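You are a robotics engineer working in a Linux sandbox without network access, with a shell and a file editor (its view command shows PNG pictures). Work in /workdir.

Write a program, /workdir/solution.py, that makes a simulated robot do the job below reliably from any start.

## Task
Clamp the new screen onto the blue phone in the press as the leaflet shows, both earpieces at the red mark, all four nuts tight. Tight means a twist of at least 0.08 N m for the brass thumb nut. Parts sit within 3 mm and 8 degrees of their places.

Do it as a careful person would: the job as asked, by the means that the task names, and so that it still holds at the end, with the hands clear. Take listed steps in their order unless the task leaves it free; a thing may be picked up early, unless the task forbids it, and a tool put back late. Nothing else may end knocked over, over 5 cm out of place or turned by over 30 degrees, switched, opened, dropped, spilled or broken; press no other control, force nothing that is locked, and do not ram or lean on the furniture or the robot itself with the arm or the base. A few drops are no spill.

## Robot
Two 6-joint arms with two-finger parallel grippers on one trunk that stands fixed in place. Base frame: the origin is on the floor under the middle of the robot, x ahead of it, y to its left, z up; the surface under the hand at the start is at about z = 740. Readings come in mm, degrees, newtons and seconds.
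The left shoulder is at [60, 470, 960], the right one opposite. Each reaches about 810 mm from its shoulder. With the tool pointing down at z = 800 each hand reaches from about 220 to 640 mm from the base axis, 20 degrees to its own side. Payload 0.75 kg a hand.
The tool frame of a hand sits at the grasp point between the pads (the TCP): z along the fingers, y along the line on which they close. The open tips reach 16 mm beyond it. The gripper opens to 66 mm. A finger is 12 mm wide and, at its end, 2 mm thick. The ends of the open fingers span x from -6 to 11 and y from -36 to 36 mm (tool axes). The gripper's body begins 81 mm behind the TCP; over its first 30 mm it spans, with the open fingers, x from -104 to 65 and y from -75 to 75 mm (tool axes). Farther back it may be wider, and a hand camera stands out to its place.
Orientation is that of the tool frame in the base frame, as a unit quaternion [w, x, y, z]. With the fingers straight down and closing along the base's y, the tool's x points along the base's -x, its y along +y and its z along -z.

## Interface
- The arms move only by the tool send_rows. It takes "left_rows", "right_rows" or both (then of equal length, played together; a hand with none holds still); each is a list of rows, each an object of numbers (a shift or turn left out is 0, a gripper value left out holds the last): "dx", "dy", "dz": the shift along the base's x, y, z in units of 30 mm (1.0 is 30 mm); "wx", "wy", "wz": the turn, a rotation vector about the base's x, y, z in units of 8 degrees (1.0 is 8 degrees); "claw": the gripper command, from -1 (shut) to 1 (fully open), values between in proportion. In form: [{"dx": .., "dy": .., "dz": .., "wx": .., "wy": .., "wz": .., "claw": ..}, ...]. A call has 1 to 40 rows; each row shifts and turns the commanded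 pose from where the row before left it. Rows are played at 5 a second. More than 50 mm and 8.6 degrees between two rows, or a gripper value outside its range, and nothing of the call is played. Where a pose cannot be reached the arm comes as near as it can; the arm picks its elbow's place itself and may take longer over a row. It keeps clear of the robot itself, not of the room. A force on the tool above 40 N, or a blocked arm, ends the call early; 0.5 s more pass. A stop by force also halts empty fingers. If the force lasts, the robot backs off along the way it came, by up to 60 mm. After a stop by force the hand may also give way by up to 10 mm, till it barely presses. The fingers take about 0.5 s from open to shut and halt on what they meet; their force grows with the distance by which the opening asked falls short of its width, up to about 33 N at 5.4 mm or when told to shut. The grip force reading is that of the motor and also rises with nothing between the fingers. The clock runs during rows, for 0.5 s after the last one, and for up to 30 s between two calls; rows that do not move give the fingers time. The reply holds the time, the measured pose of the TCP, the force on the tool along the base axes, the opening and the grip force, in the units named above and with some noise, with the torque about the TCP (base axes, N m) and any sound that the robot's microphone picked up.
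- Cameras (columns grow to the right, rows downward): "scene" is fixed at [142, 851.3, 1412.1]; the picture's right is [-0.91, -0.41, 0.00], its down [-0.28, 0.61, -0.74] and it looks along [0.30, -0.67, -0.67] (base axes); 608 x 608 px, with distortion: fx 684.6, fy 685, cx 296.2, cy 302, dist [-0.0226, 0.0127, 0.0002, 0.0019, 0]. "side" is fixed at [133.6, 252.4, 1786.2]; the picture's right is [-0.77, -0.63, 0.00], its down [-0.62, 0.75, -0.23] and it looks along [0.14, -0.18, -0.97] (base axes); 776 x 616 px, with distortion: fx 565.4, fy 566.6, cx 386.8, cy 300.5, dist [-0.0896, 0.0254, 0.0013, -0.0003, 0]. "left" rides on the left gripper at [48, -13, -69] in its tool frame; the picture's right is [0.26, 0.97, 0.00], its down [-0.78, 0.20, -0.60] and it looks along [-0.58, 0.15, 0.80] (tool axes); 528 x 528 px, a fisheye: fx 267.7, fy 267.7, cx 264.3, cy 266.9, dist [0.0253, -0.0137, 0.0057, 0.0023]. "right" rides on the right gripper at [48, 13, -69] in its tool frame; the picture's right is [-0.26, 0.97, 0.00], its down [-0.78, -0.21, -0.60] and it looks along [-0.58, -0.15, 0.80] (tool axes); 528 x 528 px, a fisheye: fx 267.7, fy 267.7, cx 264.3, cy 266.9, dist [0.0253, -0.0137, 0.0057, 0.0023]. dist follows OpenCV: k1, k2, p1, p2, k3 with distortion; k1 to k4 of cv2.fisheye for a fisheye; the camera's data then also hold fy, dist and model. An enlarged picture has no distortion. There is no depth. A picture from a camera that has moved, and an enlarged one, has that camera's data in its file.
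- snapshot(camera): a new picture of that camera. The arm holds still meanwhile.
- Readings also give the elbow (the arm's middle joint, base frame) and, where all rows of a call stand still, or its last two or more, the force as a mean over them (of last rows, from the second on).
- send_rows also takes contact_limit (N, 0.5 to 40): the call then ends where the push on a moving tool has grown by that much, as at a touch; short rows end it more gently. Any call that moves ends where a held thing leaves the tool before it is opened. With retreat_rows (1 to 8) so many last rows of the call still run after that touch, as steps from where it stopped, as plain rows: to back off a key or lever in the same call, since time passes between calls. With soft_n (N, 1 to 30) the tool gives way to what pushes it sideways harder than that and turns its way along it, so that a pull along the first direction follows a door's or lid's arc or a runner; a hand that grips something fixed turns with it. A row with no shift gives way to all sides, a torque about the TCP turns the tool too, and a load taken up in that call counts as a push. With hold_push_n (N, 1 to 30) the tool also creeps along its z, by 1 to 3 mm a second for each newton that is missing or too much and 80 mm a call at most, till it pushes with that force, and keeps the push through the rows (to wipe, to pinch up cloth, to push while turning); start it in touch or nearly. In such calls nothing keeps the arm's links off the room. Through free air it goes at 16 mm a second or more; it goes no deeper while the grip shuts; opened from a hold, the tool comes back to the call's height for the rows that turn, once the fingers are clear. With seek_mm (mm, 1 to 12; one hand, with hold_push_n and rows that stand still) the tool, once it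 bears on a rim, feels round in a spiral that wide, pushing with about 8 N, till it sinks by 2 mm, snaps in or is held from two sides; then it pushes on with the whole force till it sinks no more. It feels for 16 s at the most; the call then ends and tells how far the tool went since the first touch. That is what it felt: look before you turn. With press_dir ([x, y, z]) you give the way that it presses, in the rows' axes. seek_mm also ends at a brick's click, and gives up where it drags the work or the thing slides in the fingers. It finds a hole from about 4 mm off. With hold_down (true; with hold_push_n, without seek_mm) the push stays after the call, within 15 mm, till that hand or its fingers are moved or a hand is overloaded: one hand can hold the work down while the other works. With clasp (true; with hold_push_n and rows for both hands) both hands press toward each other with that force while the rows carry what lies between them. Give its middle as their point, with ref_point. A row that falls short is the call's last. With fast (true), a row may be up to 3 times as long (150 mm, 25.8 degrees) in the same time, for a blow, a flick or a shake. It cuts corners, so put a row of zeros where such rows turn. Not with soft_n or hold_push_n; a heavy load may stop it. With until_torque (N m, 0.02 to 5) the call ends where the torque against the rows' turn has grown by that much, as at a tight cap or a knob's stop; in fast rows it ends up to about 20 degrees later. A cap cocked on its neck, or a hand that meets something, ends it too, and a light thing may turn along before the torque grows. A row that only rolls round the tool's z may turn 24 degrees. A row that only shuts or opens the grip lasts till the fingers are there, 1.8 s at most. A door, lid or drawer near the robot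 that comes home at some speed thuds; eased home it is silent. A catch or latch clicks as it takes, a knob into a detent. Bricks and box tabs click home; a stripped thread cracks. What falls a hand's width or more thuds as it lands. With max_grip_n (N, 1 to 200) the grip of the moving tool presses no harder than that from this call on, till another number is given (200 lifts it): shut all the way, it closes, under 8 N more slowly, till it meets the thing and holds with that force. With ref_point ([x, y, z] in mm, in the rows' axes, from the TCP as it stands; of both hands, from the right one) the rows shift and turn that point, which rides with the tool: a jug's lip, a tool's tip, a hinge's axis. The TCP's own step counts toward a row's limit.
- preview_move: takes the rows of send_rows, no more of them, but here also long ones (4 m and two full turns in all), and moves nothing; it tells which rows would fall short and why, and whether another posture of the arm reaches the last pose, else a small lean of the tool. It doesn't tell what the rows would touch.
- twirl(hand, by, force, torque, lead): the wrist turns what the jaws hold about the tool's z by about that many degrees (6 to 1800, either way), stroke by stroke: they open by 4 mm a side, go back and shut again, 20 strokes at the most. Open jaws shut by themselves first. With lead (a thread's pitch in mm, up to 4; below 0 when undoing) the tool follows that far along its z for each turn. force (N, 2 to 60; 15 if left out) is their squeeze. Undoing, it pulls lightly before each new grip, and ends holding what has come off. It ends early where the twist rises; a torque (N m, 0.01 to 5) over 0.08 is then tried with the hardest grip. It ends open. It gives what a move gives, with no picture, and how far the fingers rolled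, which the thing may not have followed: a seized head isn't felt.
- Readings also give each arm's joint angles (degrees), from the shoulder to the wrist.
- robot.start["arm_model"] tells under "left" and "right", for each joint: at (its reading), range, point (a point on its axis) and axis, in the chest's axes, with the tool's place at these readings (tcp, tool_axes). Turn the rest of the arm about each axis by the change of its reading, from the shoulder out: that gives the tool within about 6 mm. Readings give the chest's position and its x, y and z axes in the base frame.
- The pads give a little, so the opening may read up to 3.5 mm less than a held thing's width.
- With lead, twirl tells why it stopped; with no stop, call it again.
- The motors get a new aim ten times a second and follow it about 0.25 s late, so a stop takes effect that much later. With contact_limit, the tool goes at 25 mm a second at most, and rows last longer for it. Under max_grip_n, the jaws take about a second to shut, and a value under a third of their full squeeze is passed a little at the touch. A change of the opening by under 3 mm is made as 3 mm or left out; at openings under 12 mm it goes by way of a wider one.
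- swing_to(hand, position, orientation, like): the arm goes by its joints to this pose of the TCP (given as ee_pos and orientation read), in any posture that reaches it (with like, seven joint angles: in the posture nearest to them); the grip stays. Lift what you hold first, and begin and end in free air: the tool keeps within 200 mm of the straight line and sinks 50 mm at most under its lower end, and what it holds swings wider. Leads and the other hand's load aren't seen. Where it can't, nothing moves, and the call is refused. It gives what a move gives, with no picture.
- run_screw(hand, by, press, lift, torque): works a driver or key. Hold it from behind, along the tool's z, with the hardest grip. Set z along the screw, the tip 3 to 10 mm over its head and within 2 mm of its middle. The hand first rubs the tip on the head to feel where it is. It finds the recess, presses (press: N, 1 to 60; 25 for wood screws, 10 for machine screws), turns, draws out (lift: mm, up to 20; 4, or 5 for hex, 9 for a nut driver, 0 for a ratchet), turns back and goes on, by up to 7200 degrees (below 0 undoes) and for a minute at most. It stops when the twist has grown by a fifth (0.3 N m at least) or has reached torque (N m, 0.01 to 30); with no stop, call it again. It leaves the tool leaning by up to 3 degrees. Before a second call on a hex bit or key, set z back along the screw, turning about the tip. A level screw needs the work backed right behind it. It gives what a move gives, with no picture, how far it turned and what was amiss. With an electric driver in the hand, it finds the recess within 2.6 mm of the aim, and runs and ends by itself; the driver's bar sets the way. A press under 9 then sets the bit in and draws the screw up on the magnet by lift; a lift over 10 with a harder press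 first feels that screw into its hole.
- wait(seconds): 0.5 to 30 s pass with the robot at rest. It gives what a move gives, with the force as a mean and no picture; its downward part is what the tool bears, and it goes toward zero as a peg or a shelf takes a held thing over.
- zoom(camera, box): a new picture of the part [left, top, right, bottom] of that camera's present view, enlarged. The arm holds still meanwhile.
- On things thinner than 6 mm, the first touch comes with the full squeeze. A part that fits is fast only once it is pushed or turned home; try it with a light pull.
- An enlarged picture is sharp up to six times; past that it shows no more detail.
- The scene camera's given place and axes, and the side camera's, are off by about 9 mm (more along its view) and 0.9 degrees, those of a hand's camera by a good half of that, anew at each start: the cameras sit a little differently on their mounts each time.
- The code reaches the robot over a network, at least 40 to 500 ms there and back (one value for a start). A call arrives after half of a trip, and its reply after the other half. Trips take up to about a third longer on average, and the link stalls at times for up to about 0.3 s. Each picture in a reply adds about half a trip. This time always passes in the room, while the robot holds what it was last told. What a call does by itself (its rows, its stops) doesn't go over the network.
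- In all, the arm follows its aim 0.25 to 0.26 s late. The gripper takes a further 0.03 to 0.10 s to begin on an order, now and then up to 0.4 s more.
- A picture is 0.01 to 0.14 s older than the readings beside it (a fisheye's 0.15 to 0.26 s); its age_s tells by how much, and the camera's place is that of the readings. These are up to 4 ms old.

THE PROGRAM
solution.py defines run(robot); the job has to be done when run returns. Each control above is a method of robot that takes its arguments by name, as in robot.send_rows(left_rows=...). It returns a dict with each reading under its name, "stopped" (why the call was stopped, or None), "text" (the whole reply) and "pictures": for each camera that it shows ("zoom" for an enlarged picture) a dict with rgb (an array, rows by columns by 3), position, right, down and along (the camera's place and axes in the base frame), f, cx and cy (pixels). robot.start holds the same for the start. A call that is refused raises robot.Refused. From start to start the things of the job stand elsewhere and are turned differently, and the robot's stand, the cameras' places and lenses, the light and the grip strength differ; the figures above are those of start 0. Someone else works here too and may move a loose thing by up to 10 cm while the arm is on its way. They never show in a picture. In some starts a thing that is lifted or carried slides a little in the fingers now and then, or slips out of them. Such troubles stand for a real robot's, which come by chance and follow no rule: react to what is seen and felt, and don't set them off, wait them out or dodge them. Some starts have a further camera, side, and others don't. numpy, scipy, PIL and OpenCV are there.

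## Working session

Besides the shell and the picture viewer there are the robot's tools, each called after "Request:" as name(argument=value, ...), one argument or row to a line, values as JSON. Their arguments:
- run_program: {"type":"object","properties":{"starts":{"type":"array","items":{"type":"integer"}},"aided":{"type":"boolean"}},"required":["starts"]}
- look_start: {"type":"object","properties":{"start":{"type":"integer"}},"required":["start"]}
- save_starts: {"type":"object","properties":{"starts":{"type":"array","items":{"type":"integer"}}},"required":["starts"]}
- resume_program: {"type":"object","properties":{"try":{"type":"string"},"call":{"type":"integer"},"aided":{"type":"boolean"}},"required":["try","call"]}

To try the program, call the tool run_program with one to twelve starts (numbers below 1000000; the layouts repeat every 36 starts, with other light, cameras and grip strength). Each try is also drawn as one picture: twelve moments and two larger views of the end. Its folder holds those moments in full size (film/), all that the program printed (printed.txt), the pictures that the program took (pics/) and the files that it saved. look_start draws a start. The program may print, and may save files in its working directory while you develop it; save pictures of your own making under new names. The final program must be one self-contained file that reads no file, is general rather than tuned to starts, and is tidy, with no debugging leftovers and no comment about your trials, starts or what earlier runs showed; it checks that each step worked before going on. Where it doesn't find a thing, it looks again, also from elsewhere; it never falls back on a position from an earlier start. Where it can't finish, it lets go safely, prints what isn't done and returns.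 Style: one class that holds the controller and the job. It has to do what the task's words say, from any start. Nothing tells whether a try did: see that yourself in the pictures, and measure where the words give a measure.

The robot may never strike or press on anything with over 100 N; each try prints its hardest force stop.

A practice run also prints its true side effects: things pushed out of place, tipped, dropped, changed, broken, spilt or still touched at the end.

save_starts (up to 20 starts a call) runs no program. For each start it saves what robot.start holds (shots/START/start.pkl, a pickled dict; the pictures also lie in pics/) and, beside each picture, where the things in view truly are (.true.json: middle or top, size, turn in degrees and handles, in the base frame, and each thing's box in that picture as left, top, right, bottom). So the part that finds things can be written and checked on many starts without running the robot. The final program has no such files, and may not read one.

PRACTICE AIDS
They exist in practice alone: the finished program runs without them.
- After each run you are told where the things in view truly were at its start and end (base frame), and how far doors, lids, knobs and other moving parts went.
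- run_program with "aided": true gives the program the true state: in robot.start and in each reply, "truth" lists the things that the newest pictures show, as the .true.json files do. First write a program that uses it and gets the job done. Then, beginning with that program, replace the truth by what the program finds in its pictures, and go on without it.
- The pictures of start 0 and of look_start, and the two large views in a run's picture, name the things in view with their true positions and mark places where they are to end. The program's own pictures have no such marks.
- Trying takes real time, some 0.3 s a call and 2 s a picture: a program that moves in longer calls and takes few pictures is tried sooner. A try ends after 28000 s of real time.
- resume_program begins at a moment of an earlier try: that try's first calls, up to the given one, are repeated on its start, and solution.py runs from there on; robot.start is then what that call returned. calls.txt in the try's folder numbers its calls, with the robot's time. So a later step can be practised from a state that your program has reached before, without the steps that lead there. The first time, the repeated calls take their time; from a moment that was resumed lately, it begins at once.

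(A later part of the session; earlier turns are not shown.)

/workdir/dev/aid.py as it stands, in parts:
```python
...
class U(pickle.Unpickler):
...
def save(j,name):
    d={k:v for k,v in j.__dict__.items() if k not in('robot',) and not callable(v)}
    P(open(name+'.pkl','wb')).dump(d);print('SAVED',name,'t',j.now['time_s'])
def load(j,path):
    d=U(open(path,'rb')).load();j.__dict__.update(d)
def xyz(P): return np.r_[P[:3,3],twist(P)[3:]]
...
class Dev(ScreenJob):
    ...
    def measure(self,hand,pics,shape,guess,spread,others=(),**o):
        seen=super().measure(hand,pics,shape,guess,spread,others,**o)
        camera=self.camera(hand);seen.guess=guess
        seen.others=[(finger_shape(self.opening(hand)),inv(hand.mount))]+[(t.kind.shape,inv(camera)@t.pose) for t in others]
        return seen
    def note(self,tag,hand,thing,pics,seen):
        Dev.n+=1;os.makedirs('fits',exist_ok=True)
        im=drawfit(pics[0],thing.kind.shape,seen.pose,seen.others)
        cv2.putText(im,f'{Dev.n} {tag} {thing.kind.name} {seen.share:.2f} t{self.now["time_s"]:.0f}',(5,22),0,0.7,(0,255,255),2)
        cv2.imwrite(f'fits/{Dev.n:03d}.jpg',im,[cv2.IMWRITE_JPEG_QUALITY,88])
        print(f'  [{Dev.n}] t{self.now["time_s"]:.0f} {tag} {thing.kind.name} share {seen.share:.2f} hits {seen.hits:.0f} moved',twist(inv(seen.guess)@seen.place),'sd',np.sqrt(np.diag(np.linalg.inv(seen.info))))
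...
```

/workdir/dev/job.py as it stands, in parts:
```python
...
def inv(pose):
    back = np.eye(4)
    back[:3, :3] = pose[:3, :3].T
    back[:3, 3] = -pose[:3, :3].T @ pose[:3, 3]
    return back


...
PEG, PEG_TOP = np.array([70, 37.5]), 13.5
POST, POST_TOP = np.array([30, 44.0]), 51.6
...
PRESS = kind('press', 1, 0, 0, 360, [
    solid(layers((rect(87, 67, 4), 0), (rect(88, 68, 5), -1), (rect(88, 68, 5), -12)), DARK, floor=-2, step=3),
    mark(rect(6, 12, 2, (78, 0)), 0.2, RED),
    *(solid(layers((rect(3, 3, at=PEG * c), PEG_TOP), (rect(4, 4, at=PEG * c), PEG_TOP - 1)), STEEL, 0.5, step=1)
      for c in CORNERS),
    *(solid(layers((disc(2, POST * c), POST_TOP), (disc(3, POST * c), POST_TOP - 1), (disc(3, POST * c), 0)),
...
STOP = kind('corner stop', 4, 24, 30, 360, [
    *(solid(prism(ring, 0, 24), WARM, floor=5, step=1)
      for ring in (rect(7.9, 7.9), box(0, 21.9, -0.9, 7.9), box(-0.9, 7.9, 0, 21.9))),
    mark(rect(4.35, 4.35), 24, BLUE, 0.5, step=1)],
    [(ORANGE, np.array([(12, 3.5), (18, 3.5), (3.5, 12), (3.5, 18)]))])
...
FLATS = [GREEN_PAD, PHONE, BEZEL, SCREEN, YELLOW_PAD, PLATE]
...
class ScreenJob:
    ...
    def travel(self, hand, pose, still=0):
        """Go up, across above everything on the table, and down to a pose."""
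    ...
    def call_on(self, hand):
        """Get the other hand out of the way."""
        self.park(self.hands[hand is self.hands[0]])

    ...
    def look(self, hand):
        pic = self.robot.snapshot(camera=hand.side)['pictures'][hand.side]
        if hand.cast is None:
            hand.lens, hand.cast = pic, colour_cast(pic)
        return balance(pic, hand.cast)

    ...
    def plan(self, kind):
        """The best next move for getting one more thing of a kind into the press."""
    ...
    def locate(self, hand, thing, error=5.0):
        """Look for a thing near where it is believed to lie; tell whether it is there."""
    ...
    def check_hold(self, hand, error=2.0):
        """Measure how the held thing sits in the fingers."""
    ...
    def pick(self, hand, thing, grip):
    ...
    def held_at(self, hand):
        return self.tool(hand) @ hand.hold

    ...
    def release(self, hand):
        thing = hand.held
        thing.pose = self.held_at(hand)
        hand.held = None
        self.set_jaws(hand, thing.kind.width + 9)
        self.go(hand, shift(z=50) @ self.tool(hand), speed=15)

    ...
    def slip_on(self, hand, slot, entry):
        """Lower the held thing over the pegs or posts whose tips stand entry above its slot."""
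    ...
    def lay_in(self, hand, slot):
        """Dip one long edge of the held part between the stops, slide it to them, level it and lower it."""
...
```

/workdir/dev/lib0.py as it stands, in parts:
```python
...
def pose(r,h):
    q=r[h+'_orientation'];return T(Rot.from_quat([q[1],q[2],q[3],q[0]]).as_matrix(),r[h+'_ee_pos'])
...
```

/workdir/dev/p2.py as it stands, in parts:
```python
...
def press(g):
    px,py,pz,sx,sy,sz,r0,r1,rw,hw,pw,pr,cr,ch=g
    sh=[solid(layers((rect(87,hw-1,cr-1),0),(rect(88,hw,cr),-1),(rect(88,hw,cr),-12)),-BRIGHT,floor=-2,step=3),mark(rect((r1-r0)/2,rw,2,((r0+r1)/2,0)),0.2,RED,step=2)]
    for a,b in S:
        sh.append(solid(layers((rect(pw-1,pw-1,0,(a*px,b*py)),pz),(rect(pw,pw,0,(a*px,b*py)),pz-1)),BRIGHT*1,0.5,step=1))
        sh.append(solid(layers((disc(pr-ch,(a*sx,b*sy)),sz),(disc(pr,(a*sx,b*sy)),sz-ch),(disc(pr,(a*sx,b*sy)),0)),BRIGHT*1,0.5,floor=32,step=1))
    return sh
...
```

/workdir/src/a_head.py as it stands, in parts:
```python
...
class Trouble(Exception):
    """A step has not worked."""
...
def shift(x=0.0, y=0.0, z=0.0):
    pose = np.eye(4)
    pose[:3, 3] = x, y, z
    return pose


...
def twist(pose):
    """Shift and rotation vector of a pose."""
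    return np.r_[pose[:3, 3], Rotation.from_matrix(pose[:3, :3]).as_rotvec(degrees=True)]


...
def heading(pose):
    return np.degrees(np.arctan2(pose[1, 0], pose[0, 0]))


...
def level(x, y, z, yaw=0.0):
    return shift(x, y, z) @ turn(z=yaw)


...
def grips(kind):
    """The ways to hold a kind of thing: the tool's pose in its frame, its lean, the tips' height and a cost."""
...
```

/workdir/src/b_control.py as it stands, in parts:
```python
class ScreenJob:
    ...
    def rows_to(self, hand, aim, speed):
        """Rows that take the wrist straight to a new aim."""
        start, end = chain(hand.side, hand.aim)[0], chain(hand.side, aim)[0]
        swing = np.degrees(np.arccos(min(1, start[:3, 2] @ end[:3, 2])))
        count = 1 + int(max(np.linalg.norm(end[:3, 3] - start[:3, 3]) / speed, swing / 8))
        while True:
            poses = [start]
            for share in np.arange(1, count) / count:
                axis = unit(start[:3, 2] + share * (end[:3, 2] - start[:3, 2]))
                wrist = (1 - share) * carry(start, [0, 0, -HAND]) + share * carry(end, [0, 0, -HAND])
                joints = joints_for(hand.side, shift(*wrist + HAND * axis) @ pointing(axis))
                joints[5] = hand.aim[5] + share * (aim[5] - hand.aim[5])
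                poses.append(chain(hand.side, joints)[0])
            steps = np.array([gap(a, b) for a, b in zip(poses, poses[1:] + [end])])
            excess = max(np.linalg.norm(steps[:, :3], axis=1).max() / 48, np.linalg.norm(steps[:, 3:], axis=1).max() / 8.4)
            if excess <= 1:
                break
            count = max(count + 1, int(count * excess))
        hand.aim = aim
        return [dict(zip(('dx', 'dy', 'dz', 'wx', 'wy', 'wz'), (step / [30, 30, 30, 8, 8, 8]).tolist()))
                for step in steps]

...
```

```bash
cd /workdir; cat src/d_find.py src/e_plan.py src/f_handle.py; cat dev/aid.py dev/build.py; cat solution.py
```

```text
    # ------------------------------------------------------------------ finding

    def missing(self):
        return [kind for kind in PARTS if sum(thing.kind is kind for thing in self.things) < kind.count]

    def scan(self, spot, yaw):
        """Look at a spot; note where the table is bare, and return what may be the missing parts."""
        hand = self.hands[int(spot[1] < 0)]
        self.call_on(hand)
        if not self.view(hand, spot, yaw=yaw):
            return []
        pic, camera, found = self.look(hand), self.camera(hand), []
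        near = np.linalg.norm(GRID - camera[:3, 3], axis=2) < 400
        self.bare |= near & coloured(top_view(pic, camera, GRID), BARE)
        for kind in self.missing():
            for rest in {kind.rest, TABLE if self.trays else kind.rest}:
                for score, guess in search(pic, camera, kind, rest, 2 if kind in FLATS else 1.5):
                    seen = self.measure(hand, [pic], kind.shape, guess, [3, 3, 1.5, 0.5, 0.5, 4])
                    found.append(Record(kind=kind, pose=level(*seen.place[:2, 3], rest, heading(seen.place)),
                                        merit=score * seen.share, seated=False))
        return found

    def find_parts(self, last_seen=None):
        """Look for the missing parts, first where one was last seen, then all round the press."""
        x, y, _ = self.stands[0][:3, 3]
        around = [(max(270, x + dx), y + dy) for dx, dy in
                  ((-150, 110), (-150, 310), (50, 310), (50, 110), (50, -110), (50, -310), (-150, -310), (-150, -110))]
        rounds = [] if last_seen is None else [([last_seen[:2, 3]], yaw) for yaw in (0, 80, -80)]
        found = []
        for spots, yaw in rounds + [(sorted(around, key=lambda spot: spot[1] < 0), yaw) for yaw in (0, 60, -60)]:
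            found += [thing for spot in spots for thing in self.scan(spot, yaw)]
            for thing in sorted(found, key=lambda thing: (PARTS.index(thing.kind), -thing.merit)):
                if thing.merit > 0.55 and thing.kind in self.missing()[:1] and not (
                        footprint(thing.kind, thing.pose) & covered([self.press, *self.things])).sum() > 5:
                    self.things.append(thing)
            if not self.missing():
                self.trays = self.trays or [Record(kind=TRAY, pose=thing.pose) for thing in self.things
                                            if thing.kind in FLATS]
                return
        raise Trouble(f'a {self.missing()[0].name} is not to be found')

    # ------------------------------------------------------------------ planning

    def table(self):
        """The cells of the grid that are known to be table."""
        known = np.uint8(self.bare | covered([self.press, *self.trays, *self.things], 15))
        known = cv2.morphologyEx(known, cv2.MORPH_CLOSE, np.ones((3, 3)))
        return cv2.morphologyEx(known, cv2.MORPH_OPEN, np.ones((7, 7))) > 0

    def clearance(self, thing, pose, grip):
        """How far the hand, open for a thing at this pose, stays from all that stands round it."""
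        points, room = carry(pose @ grip, hand_points(min(WIDEST, thing.kind.width + 14))), 9.0
        points[:, 2] = np.maximum(points[:, 2], pose[2, 3] + 6)
        for other in [self.press, *self.trays, *self.things]:
            if other is not thing and apart(other.pose, pose) < 220:
                local = carry(inv(other.pose), points)
                for body in other.kind.shape:
                    near = local[((local > body.points.min(0) - 9) & (local < body.points.max(0) + 9)).all(1)]
                    if body.opaque and len(near):
                        room = min(room, (near @ body.planes[:, :3].T + body.planes[:, 3]).max(1).min())
        return room

    def holds(self, thing, pose, ways=None, lifting=False):
        """The cost of each way, a hand and a grip, in which a thing can be held at a pose."""
        costs = {}
        for n, k in product((0, 1), range(len(thing.kind.grips))) if ways is None else ways:
            hand, grip = self.hands[n], thing.kind.grips[k]
            if lifting and pose[2, 3] + grip.tips < TABLE - 0.5:
                continue
            if all(self.reaches(hand, shift(z=z) @ pose @ grip.pose, 5) for z in (0, 50)):
                room, joints = self.clearance(thing, pose, grip.pose), joints_for(hand.side, pose @ grip.pose)
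                strain = max(0, 45 - joints[2]) + max(0, 35 - joints[4]) + max(0, abs(joints[5]) - 140) / 3
                if room > 1.5:
                    costs[n, k] = grip.cost + 5 * max(0, 6 - room) + strain
        return costs

    def stopovers(self, thing, onward, keep_off=np.False_):
        """Moves that lay a thing on the table, where it can be taken up again in one of the onward ways."""
        def varied(costs):
            best = {(n, thing.kind.grips[k].style): (n, k) for n, k in sorted(costs, key=costs.get, reverse=True)}
            return {way: costs[way] for way in best.values()}

        first, onward = varied(self.holds(thing, thing.pose, lifting=True)), varied(onward)
        one_arm = {n for n, _ in first} & {n for n, _ in onward}
        free = self.table() & ~covered([self.press, *self.trays, *(t for t in self.things if t is not thing)]) & ~keep_off
        spots = GRID[::3, ::3][(free & (GRID[..., 0] < self.stands[0][0, 3]))[::3, ::3]]
        distances = np.linalg.norm(spots[:, :2] - (thing.pose[:2, 3] if one_arm else (150, 0)), axis=1)
        moves = []
        for k, yaw in product(np.argsort(distances), range(0, 360, 30 if thing.kind.symmetry else 360)):
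            pose = level(*spots[k], yaw)
            if free[footprint(thing.kind, pose, 12)].all():
                later = [cost + onward[way] for way, cost in self.holds(thing, pose, onward, lifting=True).items()]
                moves += [Record(thing=thing, way=way, goal=pose, slot=None,
                                 cost=40 + cost + first[way] + min(later) + (distances[k] - distances.min()) / 20)
                          for way, cost in (self.holds(thing, pose, first) if later else {}).items()]
            if len(moves) > 300:
                break
        return moves

    def in_the_way(self, area):
        return [thing for thing in self.things if not thing.seated and (footprint(thing.kind, thing.pose) & area).any()]

    def moves_out_of(self, area):
        """Moves that take a loose thing out of an area of the table."""
        for thing in self.in_the_way(area):
            moves = self.stopovers(thing, upright(thing.kind), cv2.dilate(np.uint8(area), np.ones((5, 5))) > 0)
            if moves:
                return moves
        return []

    def make_room(self, thing, onward):
        """Moves that clear a place for a thing's stopover."""
        everything = self.things
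        self.things = [other for other in everything if other is thing or other.seated or other.kind in FLATS]
        areas = [footprint(thing.kind, move.goal, 35) for move in self.stopovers(thing, onward)]
        self.things = everything
        return self.moves_out_of(min(areas, key=lambda area: len(self.in_the_way(area)))) if areas else []

    def plan(self, kind):
        """The best next move for getting one more thing of a kind into the press."""
        taken = [thing.pose for thing in self.things if thing.kind is kind and thing.seated]
        slots = [slot for place in places(kind) for slot in place
                 if all(apart(self.press.pose @ slot, pose) > 20 for pose in taken)]
        loose = [thing for thing in self.things if thing.kind is kind and not thing.seated]
        ends = [self.holds(loose[0], self.press.pose @ slot, upright(kind) if kind is NUT else None) for slot in slots]
        onward = {way: min(end.get(way, 999) for end in ends) for way in set().union(*ends)}
        moves = []
        for thing in loose:
            starts = self.holds(thing, thing.pose, onward, lifting=True)
            choice = len({n for n, _ in starts})
            moves += [Record(thing=thing, way=way, slot=slot, cost=starts[way] + end[way] + 10 * choice)
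                      for slot, end in zip(slots, ends) for way in starts.keys() & end]
        for search_for in (self.stopovers, self.make_room):
            for thing in loose:
                if onward and min((move.cost for move in moves), default=999) > (85 if search_for == self.stopovers else 900):
                    moves += search_for(thing, onward)
        if not moves:
            raise Trouble(f'there is no way to get the {kind.name} into the press')
        return min(moves, key=lambda move: move.cost)

    # ------------------------------------------------------------------ handling

    def neighbours(self, thing, pose):
        """The things that may hide a part of one at this pose."""
        return [other for other in [self.press, *self.things] if other is not thing
                and apart(other.pose, pose) < (110 if other.kind in (PRESS, BAR, *FLATS) or thing.kind in (BAR, *FLATS) else 45)]

    def locate(self, hand, thing, error=5.0):
        """Look for a thing near where it is believed to lie; tell whether it is there."""
        points = carry(thing.pose, np.vstack([body.points for body in thing.kind.shape]))
        pic = self.look(hand) if thing.kind in FLATS else self.close_up(hand, points, 10 + 2 * error)
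        spans = [span for span in (8, 5, 3, 2, 1.2, 0.8, 0.6) if span <= error]
        seen = self.measure(hand, [pic], thing.kind.shape, thing.pose, [error, error, 1, 0.4, 0.4, error],
                            self.neighbours(thing, thing.pose), spans=spans)
        self.note('locate', hand, thing, [pic], seen)
        if seen.share < 0.5:
            return False
        thing.pose = level(*seen.place[:3, 3], heading(seen.place))
        return True

    def check_hold(self, hand, error=2.0):
        """Measure how the held thing sits in the fingers."""
        thing, guess = hand.held, self.tool(hand) @ hand.hold
        points = carry(guess, np.vstack([body.points for body in thing.kind.shape]))
        pic = self.look(hand) if thing.kind in (BAR, *FLATS) else self.close_up(hand, points, 20)
        spans = [span for span in (8, 5, 3, 2, 1.2, 0.8, 0.6) if span <= 1.5 * error]
        seen = self.measure(hand, [pic], thing.kind.shape, guess, np.array([1, 1, 1, 1.5, 1.5, 1]) * error, spans=spans)
        self.note('hold', hand, thing, [pic], seen)
        if seen.share < 0.5:
            return False
        hand.hold = hand.mount @ seen.pose
        return True

    def note(self, *args):
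        pass

    def pick(self, hand, thing, grip):
        kind = thing.kind
        self.set_jaws(hand, WIDEST)
        self.travel(hand, shift(z=40) @ thing.pose @ grip, still=2)
        if not self.locate(hand, thing):
            raise Trouble(f'the {kind.name} is not where it was')
        self.set_jaws(hand, kind.width + 14)
        goal = thing.pose @ grip
        self.go(hand, shift(z=kind.height + 3) @ goal)
        self.settle(hand, shift(z=kind.height + 3) @ goal @ TIPS, TIPS, across=2, up=4, yaw=1.5, lean=1.5, tries=4)
        self.go(hand, goal, speed=10)
        self.settle(hand, goal @ TIPS, TIPS, across=1.0, up=1.2, yaw=0.8)
        self.shut_jaws(hand, 12 if kind in FLATS else 30)
        hand.held, hand.hold = thing, inv(self.tool(hand)) @ thing.pose
        print('shut', self.opening(hand), self.now[hand.side + '_finger_force'], twist(inv(grip) @ inv(hand.hold)))
        self.go(hand, shift(z=35) @ goal, speed=10, still=2)
        if not self.check_hold(hand):
            raise Trouble(f'the {kind.name} is not in the fingers')

    def held_at(self, hand):
        return self.tool(hand) @ hand.hold

    def steer(self, hand, *poses, speed=4, still=0):
        """Move the held thing through these poses, also where it touches."""
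        self.go(hand, *(pose @ inv(hand.hold) for pose in poses), speed=speed, still=still, touching=True)

    def release(self, hand):
        thing = hand.held
        thing.pose = self.held_at(hand)
        hand.held = None
        self.set_jaws(hand, thing.kind.width + 9)
        self.go(hand, shift(z=50) @ self.tool(hand), speed=15)

    def height(self, hand, slot):
        return self.held_at(hand)[2, 3] - slot[2, 3]

    def wiggle(self, hand, radius, sink=0.0):
        """Let the aim of the held thing circle and sink."""
        arc = np.linspace(0, 4 * np.pi, 13)
        path = np.c_[radius * np.sin(arc / 4) * np.cos(arc), radius * np.sin(arc / 4) * np.sin(arc), -sink * arc / arc[-1]]
        self.ease(hand, hand.hold, *np.diff(path, axis=0), speed=5)

    def slip_on(self, hand, slot, entry):
        """Lower the held thing over the pegs or posts whose tips stand entry above its slot."""
        for attempt in range(6):
            above = shift(*0.25 * attempt * np.array([np.cos(2.4 * attempt), np.sin(2.4 * attempt)]), entry + 3.5) @ slot
            self.go(hand, shift(z=8) @ above @ inv(hand.hold), above @ inv(hand.hold), speed=6)
            self.settle(hand, above, hand.hold, 0.6, 1.5, 0.5)
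            print('   above', twist(inv(slot) @ self.held_at(hand)))
            self.lower(hand, hand.hold, self.height(hand, slot) - entry + 7)
            print('   lower', twist(inv(slot) @ self.held_at(hand)))
            if self.height(hand, slot) > entry - 4:
                self.ease(hand, hand.hold, (*gap(self.held_at(hand), slot)[:2], 0))
                self.wiggle(hand, 3, 2)
                print('   wiggle', twist(inv(slot) @ self.held_at(hand)))
            if self.height(hand, slot) < entry - 4:
                self.wiggle(hand, 1, self.height(hand, slot) + 2)
                print('   down', twist(inv(slot) @ self.held_at(hand)))
                return
        raise Trouble('it does not go on')

    def lay_in(self, hand, slot):
        """Dip one long edge of the held part between the stops, slide it to them, level it and lower it."""
        side = np.sign((inv(slot) @ np.r_[SHOULDER[hand.side], 1])[1])
        rim = PRESS_TOP + STOP.height - slot[2, 3]
        edge = shift(y=29 * side)

        def dipped(y, depth, roll):
            return slot @ shift(0, side * y, rim - depth) @ turn(x=-side * roll) @ inv(edge)

        def show(tag):
            print('  ', tag, twist(inv(slot) @ self.held_at(hand) @ edge) - [0, 29 * side, rim, 0, 0, 0], self.now[hand.side + '_force'])

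        self.go(hand, *(dipped(19, depth, 12) @ inv(hand.hold) for depth in (-35, -6)), speed=8)
        self.settle(hand, dipped(19, -6, 12) @ edge, hand.hold @ edge, 0.8, 2, 0.5)
        show('above')
        self.steer(hand, dipped(19, 4, 12))
        show('dipped')
        self.steer(hand, dipped(31.5, 4, 12), speed=3)
        show('slid')
        self.steer(hand, *(dipped(31.5, 4, roll) for roll in (9, 6, 3, 0)))
        show('level')
        self.steer(hand, dipped(29, rim + 1, 0), speed=3)
        show('down')

"""Development helpers: truth seeds, state pickles."""
import pickle,time,os
from job import *
import job
np.set_printoptions(precision=2,suppress=True,linewidth=220)
KINDS={'screen press':PRESS,'orange corner stop':STOP,'green rubber pad':GREEN_PAD,'open blue phone':PHONE,'white screen bezel':BEZEL,'new phone screen':SCREEN,'yellow rubber pad':YELLOW_PAD,'pressure plate':PLATE,'red clamp bar':BAR,'brass thumb nut':NUT}
def true_things(tr):
    tr=tr['things'] if isinstance(tr,dict) else tr;out=[]
    for t in tr:
        k=KINDS.get(t['name'])
        if k is None: continue
        x,y,_=t['centre'];z=t['foot_top_z'][0]
        if k is PRESS: P=level(x,y,752,t['yaw']+90)
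        elif k is STOP: P=level(x,y,z,t['yaw']+180)@shift(-7,-7)
        elif k in (BAR,NUT): P=level(x,y,z,t['yaw'])
        else: P=level(x,y,752.5 if abs(z-752.5)<1 else z,t['yaw']+90)
        out.append(Record(kind=k,pose=P,seated=False))
    return out
ALL=[PRESS,STOP,BAR,NUT]+FLATS
class P(pickle.Pickler):
    def persistent_id(s,o):
        for i,k in enumerate(ALL):
            if o is k: return i
class U(pickle.Unpickler):
    def persistent_load(s,i): return ALL[i]
def save(j,name):
    d={k:v for k,v in j.__dict__.items() if k not in('robot',) and not callable(v)}
    P(open(name+'.pkl','wb')).dump(d);print('SAVED',name,'t',j.now['time_s'])
def load(j,path):
    d=U(open(path,'rb')).load();j.__dict__.update(d)
def xyz(P): return np.r_[P[:3,3],twist(P)[3:]]
def drawfit(pic,shape,pose,others=(),k=1.5):
    im=cv2.resize(np.ascontiguousarray(pic['rgb'][:,:,::-1]),None,fx=k,fy=k,interpolation=cv2.INTER_CUBIC)
    rim=outline(shape,pose,others)
    if len(rim.points)<2: return im
    miss,rows,scale,strength,seen=find_edges(pic,rim,pose,0.6)
    for p,m,s,sc in zip(project(pic,carry(pose,rim.points)),miss,strength,scale):
        q=(p+0.5)*k-0.5
        if 0<=q[0]<im.shape[1] and 0<=q[1]<im.shape[0]:
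            cv2.circle(im,(int(q[0]*16),int(q[1]*16)),18,(0,255,0) if s>0.3 and abs(m)<max(0.9,0.5*sc) else (255,0,255),-1,cv2.LINE_AA,4)
    return im
class Dev(ScreenJob):
    n=0
    def measure(self,hand,pics,shape,guess,spread,others=(),**o):
        seen=super().measure(hand,pics,shape,guess,spread,others,**o)
        camera=self.camera(hand);seen.guess=guess
        seen.others=[(finger_shape(self.opening(hand)),inv(hand.mount))]+[(t.kind.shape,inv(camera)@t.pose) for t in others]
        return seen
    def note(self,tag,hand,thing,pics,seen):
        Dev.n+=1;os.makedirs('fits',exist_ok=True)
        im=drawfit(pics[0],thing.kind.shape,seen.pose,seen.others)
        cv2.putText(im,f'{Dev.n} {tag} {thing.kind.name} {seen.share:.2f} t{self.now["time_s"]:.0f}',(5,22),0,0.7,(0,255,255),2)
        cv2.imwrite(f'fits/{Dev.n:03d}.jpg',im,[cv2.IMWRITE_JPEG_QUALITY,88])
        print(f'  [{Dev.n}] t{self.now["time_s"]:.0f} {tag} {thing.kind.name} share {seen.share:.2f} hits {seen.hits:.0f} moved',twist(inv(seen.guess)@seen.place),'sd',np.sqrt(np.diag(np.linalg.inv(seen.info))))
    def snap(self,hand,tag,points=None):
        Dev.n+=1;os.makedirs('fits',exist_ok=True)
        pic=self.look(hand) if points is None else self.close_up(hand,points)
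        im=cv2.resize(np.ascontiguousarray(pic['rgb'][:,:,::-1]),None,fx=1.5,fy=1.5,interpolation=cv2.INTER_CUBIC)
        cv2.putText(im,f'{Dev.n} {tag}',(5,22),0,0.7,(0,255,255),2);cv2.imwrite(f'fits/{Dev.n:03d}.jpg',im)
def simple_grip(j,h,t,slots,base):
    """least lean that reaches both"""
    for lean in (0,8,-8,16,-16,24,-24,32,-32):
        for slot in slots:
            for flip in (0,180):
                x,y,z,yaw=base
                g=grip_at(x,y,z,yaw+flip,lean)
                if t.kind in FLATS: g=level(x,y,z,yaw+flip)@shift(-0.5*lean)@grip_at(0,0,0,0,lean)
                if all(j.reaches(h,shift(z=z)@p@g,8) for z in(0,40) for p in (t.pose,slot)):
                    print('grip',t.kind.name,h.side,lean,flip);return g,slot
    raise Trouble('no grip '+t.kind.name)
import glob
src=''.join(open(f).read() for f in sorted(glob.glob('/workdir/src/[a-z]_*.py')))
open('/workdir/dev/job.py','w').write(src)
import sys; sys.path.insert(0,'/workdir/dev')
from aid import *
class S(Dev):
    data=[];pool=[]
    def scan(s,spot,yaw):
        f=super().scan(spot,yaw);h=s.hands[int(spot[1]<0)]
        s.data.append(dict(side=h.side,pic={k:v for k,v in s.last.items() if k!='image'},camera=s.camera(h),cast=h.cast,truth=s.robot.start['truth']));s.pool+=f
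        return f
    def look(s,h):
        s.last=super().look(h);return s.last
def run(robot):
    j=S(robot);L,R=j.hands;truth=robot.start['truth']
    for h in j.hands: j.sync(h)
    for h in (R,L):
        j.call_on(h);j.study_press(h,6)
    print(j.now['time_s'],[(h.offsets,twist(inv(MOUNT[h.side])@h.mount)) for h in j.hands],xyz(j.press.pose),len(j.sightings))
    try: j.find_parts()
    except Trouble as e: print('TROUBLE',e)
    T=true_things(truth);del j.last
    print(len(j.data),'views;',' '.join(f'{t.kind.name[:6]}:{t.merit:.2f}/{min([apart(t.pose,u.pose) for u in T if u.kind is t.kind]+[999]):.0f}' for t in j.things))
    pickle.dump((j.data,j.press.pose),open('survey.pkl','wb'));save(j,'cal')
```

View /workdir/start0/pics/000_scene.png

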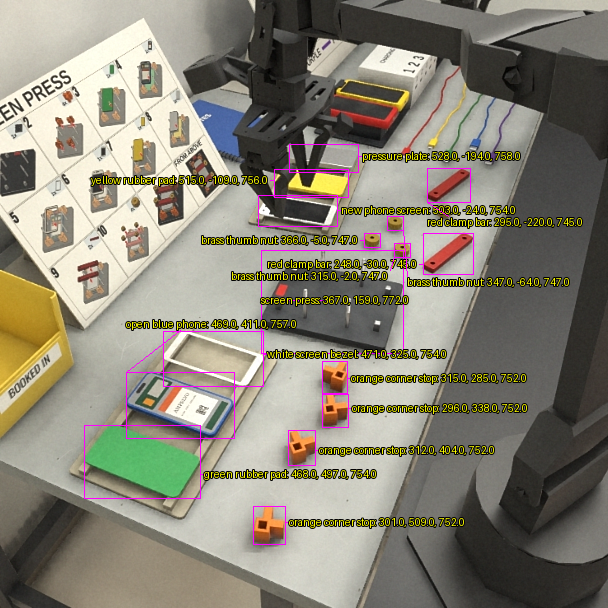

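```bash
cd /workdir; cat /tmp/t6.py; cat dev/fits.py; tail -5 runs/020_start0/calls.txt; cat runs/020_start0/printed.txt; ls pics shots | head -40
```

```text
import sys,glob;sys.path.insert(0,'/workdir/dev')
from aid import *
GOAL={0:(370,158),2:(390,15),3:(460,140),5:(400,0),6:(405,0),7:(400,0),8:(400,0),9:(440,135),10:(385,35),13:(405,0),14:(405,-5),15:(385,30)}
for run in sorted(glob.glob('runs/02[01]_*/cal.pkl'),key=lambda r:int(r.split('start')[1].split('/')[0])):
    n=int(run.split('start')[1].split('/')[0])
    if n not in GOAL or (len(sys.argv)>1 and str(n) not in sys.argv[1:]): continue
    j=ScreenJob(Record(start={}));load(j,run);t0=time.time();out=[]
    j.press.pose=level(*GOAL[n],PRESS_TOP,heading(j.press.pose))
    A=covered([j.press],15);G=j.press.pose;j.press.pose=j.stands[0]
    while j.in_the_way(A):
        m=min(j.moves_out_of(A),key=lambda m:m.cost);m.thing.pose=m.goal;out.append(f'[{m.thing.kind.name[:3]}>{m.goal[0,3]:.0f},{m.goal[1,3]:.0f}]')
    j.press.pose=G
    for kind in [STOP]*4+FLATS+[BAR]*2+[NUT]*4:
        for _ in range(6):
            try: m=j.plan(kind)
            except Trouble as e: out.append(f'{kind.name}:FAIL');break
            out.append(f"{m.thing.kind.name[:3]}{'LR'[m.way[0]]}{m.thing.kind.grips[m.way[1]].lean}:{m.cost:.0f}"+('' if m.slot is not None else f'>({m.goal[0,3]:.0f},{m.goal[1,3]:.0f})'))
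            m.thing.pose=m.goal if m.slot is None else j.press.pose@m.slot
            if m.slot is not None: m.thing.seated=True;break
    print(n,'%.0fs'%(time.time()-t0),' '.join(out))
import sys,glob,cv2,numpy as np
run=glob.glob(f'/workdir/runs/{sys.argv[1]}*')[0];F=sorted(glob.glob(run+'/fits/*.jpg'))
if len(sys.argv)>2:
    N=[]
    for a in sys.argv[2].split(','):
        N+=list(range(int(a.split('-')[0]),int(a.split('-')[-1])+1))
    F=[f'{run}/fits/{n:03d}.jpg' for n in N]
ims=[cv2.imread(f) for f in F];ims=[i for i in ims if i is not None];n=len(ims);cols=min(n,2) if n<=4 else 3 if n<=6 else 4 if n<=12 else 5;size=min(792,1700//cols)
ims=[cv2.resize(i,(size,size),interpolation=cv2.INTER_AREA) for i in ims]
while len(ims)%cols: ims.append(np.zeros_like(ims[0]))
cv2.imwrite('/tmp/a.png',np.vstack([np.hstack(ims[i:i+cols]) for i in range(0,len(ims),cols)]))
45 126.7 s send_rows
46 129.9 s send_rows
47 129.9 s snapshot
48 134.1 s send_rows
49 134.2 s snapshot
93.4 [(array([-0.12,  0.34, -0.36,  0.41, -0.5 , -2.32]), array([ 1.17,  6.46,  0.63,  0.24, -0.04,  0.03])), (array([-0.8 ,  0.15, -0.16,  1.58,  0.23, -0.11]), array([ 1.52, -5.12, -0.68,  0.47, -0.11, -0.11]))] [369.79 158.39 753.7    0.     0.     6.61] 14
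8 views; corner:0.94/3 corner:0.93/2 corner:0.92/3 corner:0.91/3 clamp :1.00/3 clamp :0.99/1 thumb :1.00/93 thumb :0.99/1 thumb :0.99/1 thumb :0.99/3 green :1.00/2 yellow:0.83/2 phone:0.88/2 screen:0.83/3 bezel:0.94/1 pressu:0.79/1
SAVED cal t 134.1
pics:

shots:
0
1
10
11
12
13
14
15
16
17
2
3
4
5
6
7
8
9
```

```bash
cd /workdir; cat > src/g_job.py <<'EOF'
    # ------------------------------------------------------------------ the job

    def aim_at(self, hand, slot):
        """Where a slot is as seen from close by, so that the arm's errors cancel."""
        hand.held.pose = self.held_at(hand)
        pic = self.look(hand)
        others = [thing for thing in self.things if thing.seated or thing is hand.held]
        seen = self.measure(hand, [pic], PRESS.shape, self.press.pose, [3, 3, 1.5, 0.5, 0.5, 1], others,
                            spans=(4, 3, 2, 1.2, 0.8, 0.6))
        self.note('aim', hand, self.press, [pic], seen)
        if seen.share < 0.4:
            raise Trouble('the press is not where it was')
        return level(*seen.place[:3, 3], heading(seen.place)) @ slot

    def insert(self, hand, slot):
        kind = hand.held.kind
        entry = PEG_TOP if kind is STOP else (STOP.height + 12 if kind in FLATS else POST_TOP) - slot[2, 3]
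        self.travel(hand, self.press.pose @ shift(z=entry + 14) @ slot @ inv(hand.hold), still=2)
        if not self.check_hold(hand, 4):
            raise Trouble(f'the {kind.name} has slipped')
        goal = self.aim_at(hand, slot)
        if kind in FLATS:
            self.lay_in(hand, goal)
        else:
            self.slip_on(hand, goal, entry)
        return goal
EOF
python3 dev/build.py
cat > solution.py <<'EOF'
import sys; sys.path.insert(0,'/workdir/dev')
from aid import *
def run(robot):
    j=Dev(robot);load(j,'/workdir/runs/020_start0/cal.pkl');L,R=j.hands
    for kind in [STOP]*4:
        m=j.plan(kind);h=j.hands[m.way[0]];g=kind.grips[m.way[1]]
        print('==',kind.name,h.side,g.style,m.cost,xyz(m.slot),'t',j.now['time_s'])
        j.call_on(h);j.pick(h,m.thing,g.pose)
        goal=j.insert(h,m.slot)
        j.check_hold(h);print('   end',twist(inv(goal)@j.held_at(h)))
        j.release(h);m.thing.pose=goal;m.thing.seated=True
        j.locate(h,m.thing);print('   seen',twist(inv(goal)@m.thing.pose));m.thing.pose=j.press.pose@m.slot
    save(j,'stops')
EOF
```

```text
(no output)
```

Request:
resume_program(
  try="020_start0",
  call=49,
  aided=true,
)

```text
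start 0: the program ran to its end; ended at 296 s after 106 calls; force stops 0; side effects: none; picture: runs/022_start0/film.png
truly, at the start (base frame, mm): screen press middle [367.0, 159.0, 772.0], turned -83.0 degrees; orange corner stop middle [312.0, 404.0, 752.0], turned 45.0 degrees; orange corner stop middle [301.0, 509.0, 752.0], turned 17.0 degrees; orange corner stop middle [296.0, 338.0, 752.0], turned 31.0 degrees; orange corner stop middle [315.0, 285.0, 752.0], turned 89.0 degrees; green rubber pad middle [468.0, 497.0, 754.0], turned -89.0 degrees; open blue phone middle [469.0, 411.0, 757.0], turned -89.0 degrees; white screen bezel middle [471.0, 325.0, 754.0], turned -89.0 degrees; new phone screen middle [503.0, -24.0, 754.0], turned -82.0 degrees; yellow rubber pad middle [515.0, -109.0, 756.0], turned -82.0 degrees; pressure plate middle [528.0, -194.0, 758.0], turned -82.0 degrees; red clamp bar middle [248.0, -30.0, 745.0], turned -110.0 degrees; red clamp bar middle [295.0, -220.0, 745.0], turned -108.0 degrees; brass thumb nut middle [315.0, -2.0, 747.0], turned -62.0 degrees; brass thumb nut middle [366.0, -5.0, 747.0], turned -130.0 degrees; brass thumb nut middle [347.0, -64.0, 747.0], turned 68.0 degrees
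truly, at the end (base frame, mm): screen press middle [367.0, 159.0, 772.0], turned -83.0 degrees; orange corner stop middle [433.0, 136.0, 766.0], turned -83.0 degrees; orange corner stop middle [301.0, 182.0, 766.0], turned 96.0 degrees; orange corner stop middle [308.0, 122.0, 766.0], turned -174.0 degrees; orange corner stop middle [426.0, 197.0, 766.0], turned 6.0 degrees; green rubber pad middle [468.0, 497.0, 754.0], turned -89.0 degrees; open blue phone middle [469.0, 411.0, 757.0], turned -89.0 degrees; white screen bezel middle [471.0, 325.0, 754.0], turned -89.0 degrees; new phone screen middle [503.0, -24.0, 754.0], turned -82.0 degrees; yellow rubber pad middle [515.0, -109.0, 756.0], turned -82.0 degrees; pressure plate middle [528.0, -194.0, 758.0], turned -82.0 degrees; red clamp bar middle [248.0, -30.0, 745.0], turned -110.0 degrees; red clamp bar middle [295.0, -220.0, 745.0], turned -108.0 degrees; brass thumb nut middle [315.0, -2.0, 747.0], turned -62.0 degrees; brass thumb nut middle [366.0, -5.0, 747.0], turned -130.0 degrees; brass thumb nut middle [347.0, -64.0, 747.0], turned 68.0 degrees
 -0.17 -0.34] sd [0.13 0.08 0.23 0.23 0.33 0.17]
   seen [-0.15  0.58  1.4   0.    0.   -0.34]
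== corner stop left (7, 90, 0) 25.425478626369348 [ 70.  -37.5   0.    0.    0.   90. ] t 211.3
  [13] t218 locate corner stop share 0.98 hits 155 moved [-0.54 -0.   -0.59 -0.22 -0.24 -0.04] sd [0.08 0.13 0.21 0.31 0.23 0.16]
shut 28.9 33.2 [ 0.45 -0.24  0.68 -0.13 -0.08 -0.21]
  [14] t227 hold corner stop share 0.89 hits 106 moved [-0.04 -0.73  0.04 -0.59 -0.42  0.54] sd [0.15 0.23 0.24 0.42 0.33 0.23]
  [15] t233 hold corner stop share 0.98 hits 118 moved [-0.18 -0.07 -4.5  -3.51  0.39 -0.97] sd [0.12 0.24 0.25 0.41 0.31 0.22]
  [16] t233 aim press share 0.67 hits 131 moved [-0.08 -0.3   0.12  0.11 -0.01 -0.05] sd [0.08 0.06 0.13 0.1  0.1  0.06]
   above [-0.45 -0.08 16.44 -0.37  0.35 -0.13]
   lower [-0.55 -0.48 11.61 -0.41  0.3  -0.14]
   wiggle [-0.01 -0.42  4.98 -0.16  0.26 -0.12]
   down [-0.06 -0.7  -0.42 -0.39  0.13 -0.17]
  [17] t246 hold corner stop share 0.99 hits 120 moved [-0.02  0.    0.03 -0.01  0.01 -0.01] sd [0.12 0.23 0.24 0.4  0.31 0.22]
   end [-0.08 -0.69 -0.39 -0.4   0.14 -0.18]
  [18] t250 locate corner stop share 1.00 hits 158 moved [ 0.3  -0.25  0.56 -0.11 -0.17 -0.17] sd [0.08 0.14 0.22 0.31 0.23 0.16]
   seen [ 0.3  -0.25  0.56  0.    0.   -0.17]
== corner stop left (7, 90, 0) 27.08137156152483 [-70.   37.5   0.    0.    0.  -90. ] t 250.5
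  [19] t257 locate corner stop share 0.99 hits 157 moved [ 0.14 -0.3  -0.7  -0.25 -0.23 -0.72] sd [0.08 0.13 0.21 0.31 0.24 0.16]
shut 28.9 33.4 [ 0.86 -0.39 -0.36 -0.3   0.33 -0.65]
  [20] t267 hold corner stop share 0.94 hits 111 moved [ 0.11 -0.27  0.09 -0.68 -0.37  0.44] sd [0.15 0.24 0.25 0.42 0.33 0.23]
  [21] t272 hold corner stop share 0.97 hits 115 moved [-0.12 -0.44 -1.89 -2.14  0.38 -0.36] sd [0.14 0.25 0.26 0.42 0.32 0.23]
  [22] t272 aim press share 0.72 hits 128 moved [-0.21  0.12  0.12 -0.15  0.3  -0.02] sd [0.5  0.11 0.17 0.12 0.12 0.07]
   above [ 0.29  0.17 16.76 -0.26 -0.47 -0.01]
   lower [ 0.19 -0.06 11.15 -0.35 -0.36 -0.03]
   wiggle [ 0.19 -0.74  3.36 -0.51 -0.19 -0.18]
   down [-0.33 -0.85  0.45 -0.45  0.06 -0.3 ]
  [23] t292 hold corner stop share 0.98 hits 113 moved [-0.1   0.21  0.57 -2.39  0.35  0.28] sd [0.15 0.3  0.29 0.42 0.31 0.25]
   end [-0.43 -0.63  1.02 -2.83  0.42 -0.01]
  [24] t296 locate corner stop share 1.00 hits 158 moved [-0.39  0.09  1.47 -0.24 -0.19 -0.34] sd [0.08 0.14 0.23 0.32 0.23 0.16]
   seen [-0.39  0.09  1.47  0.    0.   -0.34]
SAVED stops t 295.8
```

```bash
cd /workdir; cat > solution.py <<'EOF'
import sys; sys.path.insert(0,'/workdir/dev')
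from aid import *
def run(robot):
    j=Dev(robot);load(j,'/workdir/runs/022_start0/stops.pkl');L,R=j.hands
    for kind in FLATS[:3]:
        m=j.plan(kind);h=j.hands[m.way[0]];g=kind.grips[m.way[1]]
        print('==',kind.name,h.side,g.style,m.cost,xyz(m.slot),'t',j.now['time_s'])
        j.call_on(h);j.pick(h,m.thing,g.pose)
        goal=j.insert(h,m.slot)
        j.check_hold(h);print('   end',twist(inv(goal)@j.held_at(h)))
        j.release(h);m.thing.pose=goal;m.thing.seated=True
        j.locate(h,m.thing);print('   seen',twist(inv(goal)@m.thing.pose));m.thing.pose=j.press.pose@m.slot
    save(j,'flats')
EOF
```

```text
(no output)
```

Request:
resume_program(
  try="022_start0",
  call=106,
  aided=true,
)

```text
start 0: the simulator could not run this start; take another
```

```bash
cd /workdir; ls runs | tail -3; tail -3 runs/022_start0/calls.txt; head -3 runs/022_start0/calls.txt; wc -l runs/022_start0/calls.txt; ls runs/023* ; free -m
```

```text
021_start9
022_start0
023_start0
153 294.2 s send_rows
154 295.8 s send_rows
155 295.9 s zoom
1 0.8 s swing_to
2 1.6 s swing_to
3 3.8 s send_rows
155 runs/022_start0/calls.txt
fits
pics
printed.txt
solution.py
               total        used        free      shared  buff/cache   available
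Mem:            3984         264        3808          13          70        3719
Swap:              0           0           0
```

```bash
cd /workdir; ls -la --time-style=full-iso runs/022_start0 runs/023_start0 runs/023_start0/fits src/g_job.py| head -50; cat runs/023_start0/printed.txt; ps aux --sort=-%cpu | head -5
```

```text
-rw-r--r-- 1 agent agent 1291 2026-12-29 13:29:16.358023663 +0000 src/g_job.py

runs/022_start0:
total 9444
drwxr-xr-x  5 agent agent    4096 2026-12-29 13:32:45.427189244 +0000 .
drwxr-xr-x 39 agent agent    4096 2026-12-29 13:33:06.575190017 +0000 ..
-rw-r--r--  1 agent agent    3135 1970-01-01 00:00:00.000000000 +0000 calls.txt
drwxr-xr-x  2 agent agent    4096 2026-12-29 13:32:45.411189243 +0000 film
-rw-r--r--  1 agent agent 1178590 1970-01-01 00:00:00.000000000 +0000 film.png
drwxr-xr-x  2 agent agent    4096 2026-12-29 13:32:37.007188936 +0000 fits
drwxr-xr-x  2 agent agent    4096 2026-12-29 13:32:36.945632427 +0000 pics
-rw-r--r--  1 agent agent    4778 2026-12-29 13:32:37.019188937 +0000 printed.txt
-rw-r--r--  1 agent agent     663 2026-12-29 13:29:28.951593522 +0000 solution.py
-rw-r--r--  1 agent agent 8450936 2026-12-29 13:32:37.019188937 +0000 stops.pkl

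runs/023_start0:
total 28
drwxr-xr-x  5 agent agent 4096 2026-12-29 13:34:17.419192606 +0000 .
drwxr-xr-x 39 agent agent 4096 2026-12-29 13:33:06.575190017 +0000 ..
drwxr-xr-x  2 agent agent 4096 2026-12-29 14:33:07.595321631 +0000 .link
drwxr-xr-x  2 agent agent 4096 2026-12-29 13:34:17.427192606 +0000 fits
drwxr-xr-x  2 agent agent 4096 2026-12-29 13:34:17.369381021 +0000 pics
-rw-r--r--  1 agent agent  215 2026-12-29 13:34:17.433835507 +0000 printed.txt
-rw-r--r--  1 agent agent  666 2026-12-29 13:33:06.581172290 +0000 solution.py

runs/023_start0/fits:
total 96
drwxr-xr-x 2 agent agent  4096 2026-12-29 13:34:17.427192606 +0000 .
drwxr-xr-x 5 agent agent  4096 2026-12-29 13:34:17.419192606 +0000 ..
-rw-r--r-- 1 agent agent 87970 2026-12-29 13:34:17.433835507 +0000 001.jpg
== green pad left (0.3, 0, 0) 34.795925900000114 [  0.   0.   0.   0.   0. 180.] t 295.8
  [1] t236 locate green pad share 1.00 hits 29 moved [ 0.07  2.84 -0.46  0.11  0.07  0.29] sd [0.89 2.88 0.85 0.38 0.39 0.77]
USER       PID %CPU %MEM    VSZ   RSS TTY      STAT START   TIME COMMAND
root        51  3.9  0.0      0     0 ?        S    10:57   8:36 [kswapd0]
root         1  0.2  0.3  65452 13236 ?        S<Ll 10:57   0:32 /process_api --firecracker-init --addr 0.0.0.0:2024 --max-ws-buffer-size 32768 --block-local-connections --log-vsock-port 5002 --control-vsock-port 5001 --listen-vsock-port 2024 --tcp-readiness-only --auth-required
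root       356  0.1  0.0      0     0 ?        I<   10:57   0:25 [kworker/1:1H-kblockd]
```

```bash
cd /workdir; python3 - <<'EOF'
import re
p='src/b_control.py';s=open(p).read()
s=s.replace("""            count = max(count + 1, int(count * excess))
""","""            count = max(count + 1, int(count * excess))
            if count > 200:
                raise Trouble(f'the {hand.side} arm finds no smooth way')
""")
open(p,'w').write(s)
p='dev/aid.py';s=open(p).read()
s=s.replace("import job\n","import job,resource\nresource.setrlimit(resource.RLIMIT_DATA,(2200<<20,2200<<20))\n")
s=s.replace("""d=U(open(path,'rb')).load();j.__dict__.update(d)""","""d=U(open(path,'rb')).load()
    if 'time_s' in j.now: assert abs(j.now['time_s']-d['now']['time_s'])<1.0,('wrong call',j.now['time_s'],d['now']['time_s'])
    j.__dict__.update(d)""")
open(p,'w').write(s)
EOF
python3 dev/build.py
cat > dev/callno.py <<'EOF'
"""call number of each SAVED state of a run"""
import sys,glob,re
for run in sorted(glob.glob(f'/workdir/runs/{sys.argv[1]}*')):
    C=[(int(l.split()[0]),float(l.split()[1])) for l in open(run+'/calls.txt')]
    print(run.split('/')[-1],[(m[1],max(n for n,t in C if t<=float(m[2])+0.151)) for m in re.finditer(r'SAVED (\S+) t (\S+)',open(run+'/printed.txt').read())])
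EOF
python3 dev/callno.py 02[0-2]
```

```text
020_start0 [('cal', 49)]
020_start2 [('cal', 52)]
020_start3 [('cal', 76)]
021_start10 [('cal', 53)]
021_start11 []
021_start12 []
021_start13 [('cal', 50)]
021_start14 [('cal', 51)]
021_start15 [('cal', 51)]
021_start16 [('cal', 90)]
021_start5 [('cal', 49)]
021_start6 [('cal', 61)]
021_start7 [('cal', 50)]
021_start8 [('cal', 49)]
021_start9 [('cal', 52)]
022_start0 [('stops', 155)]
```

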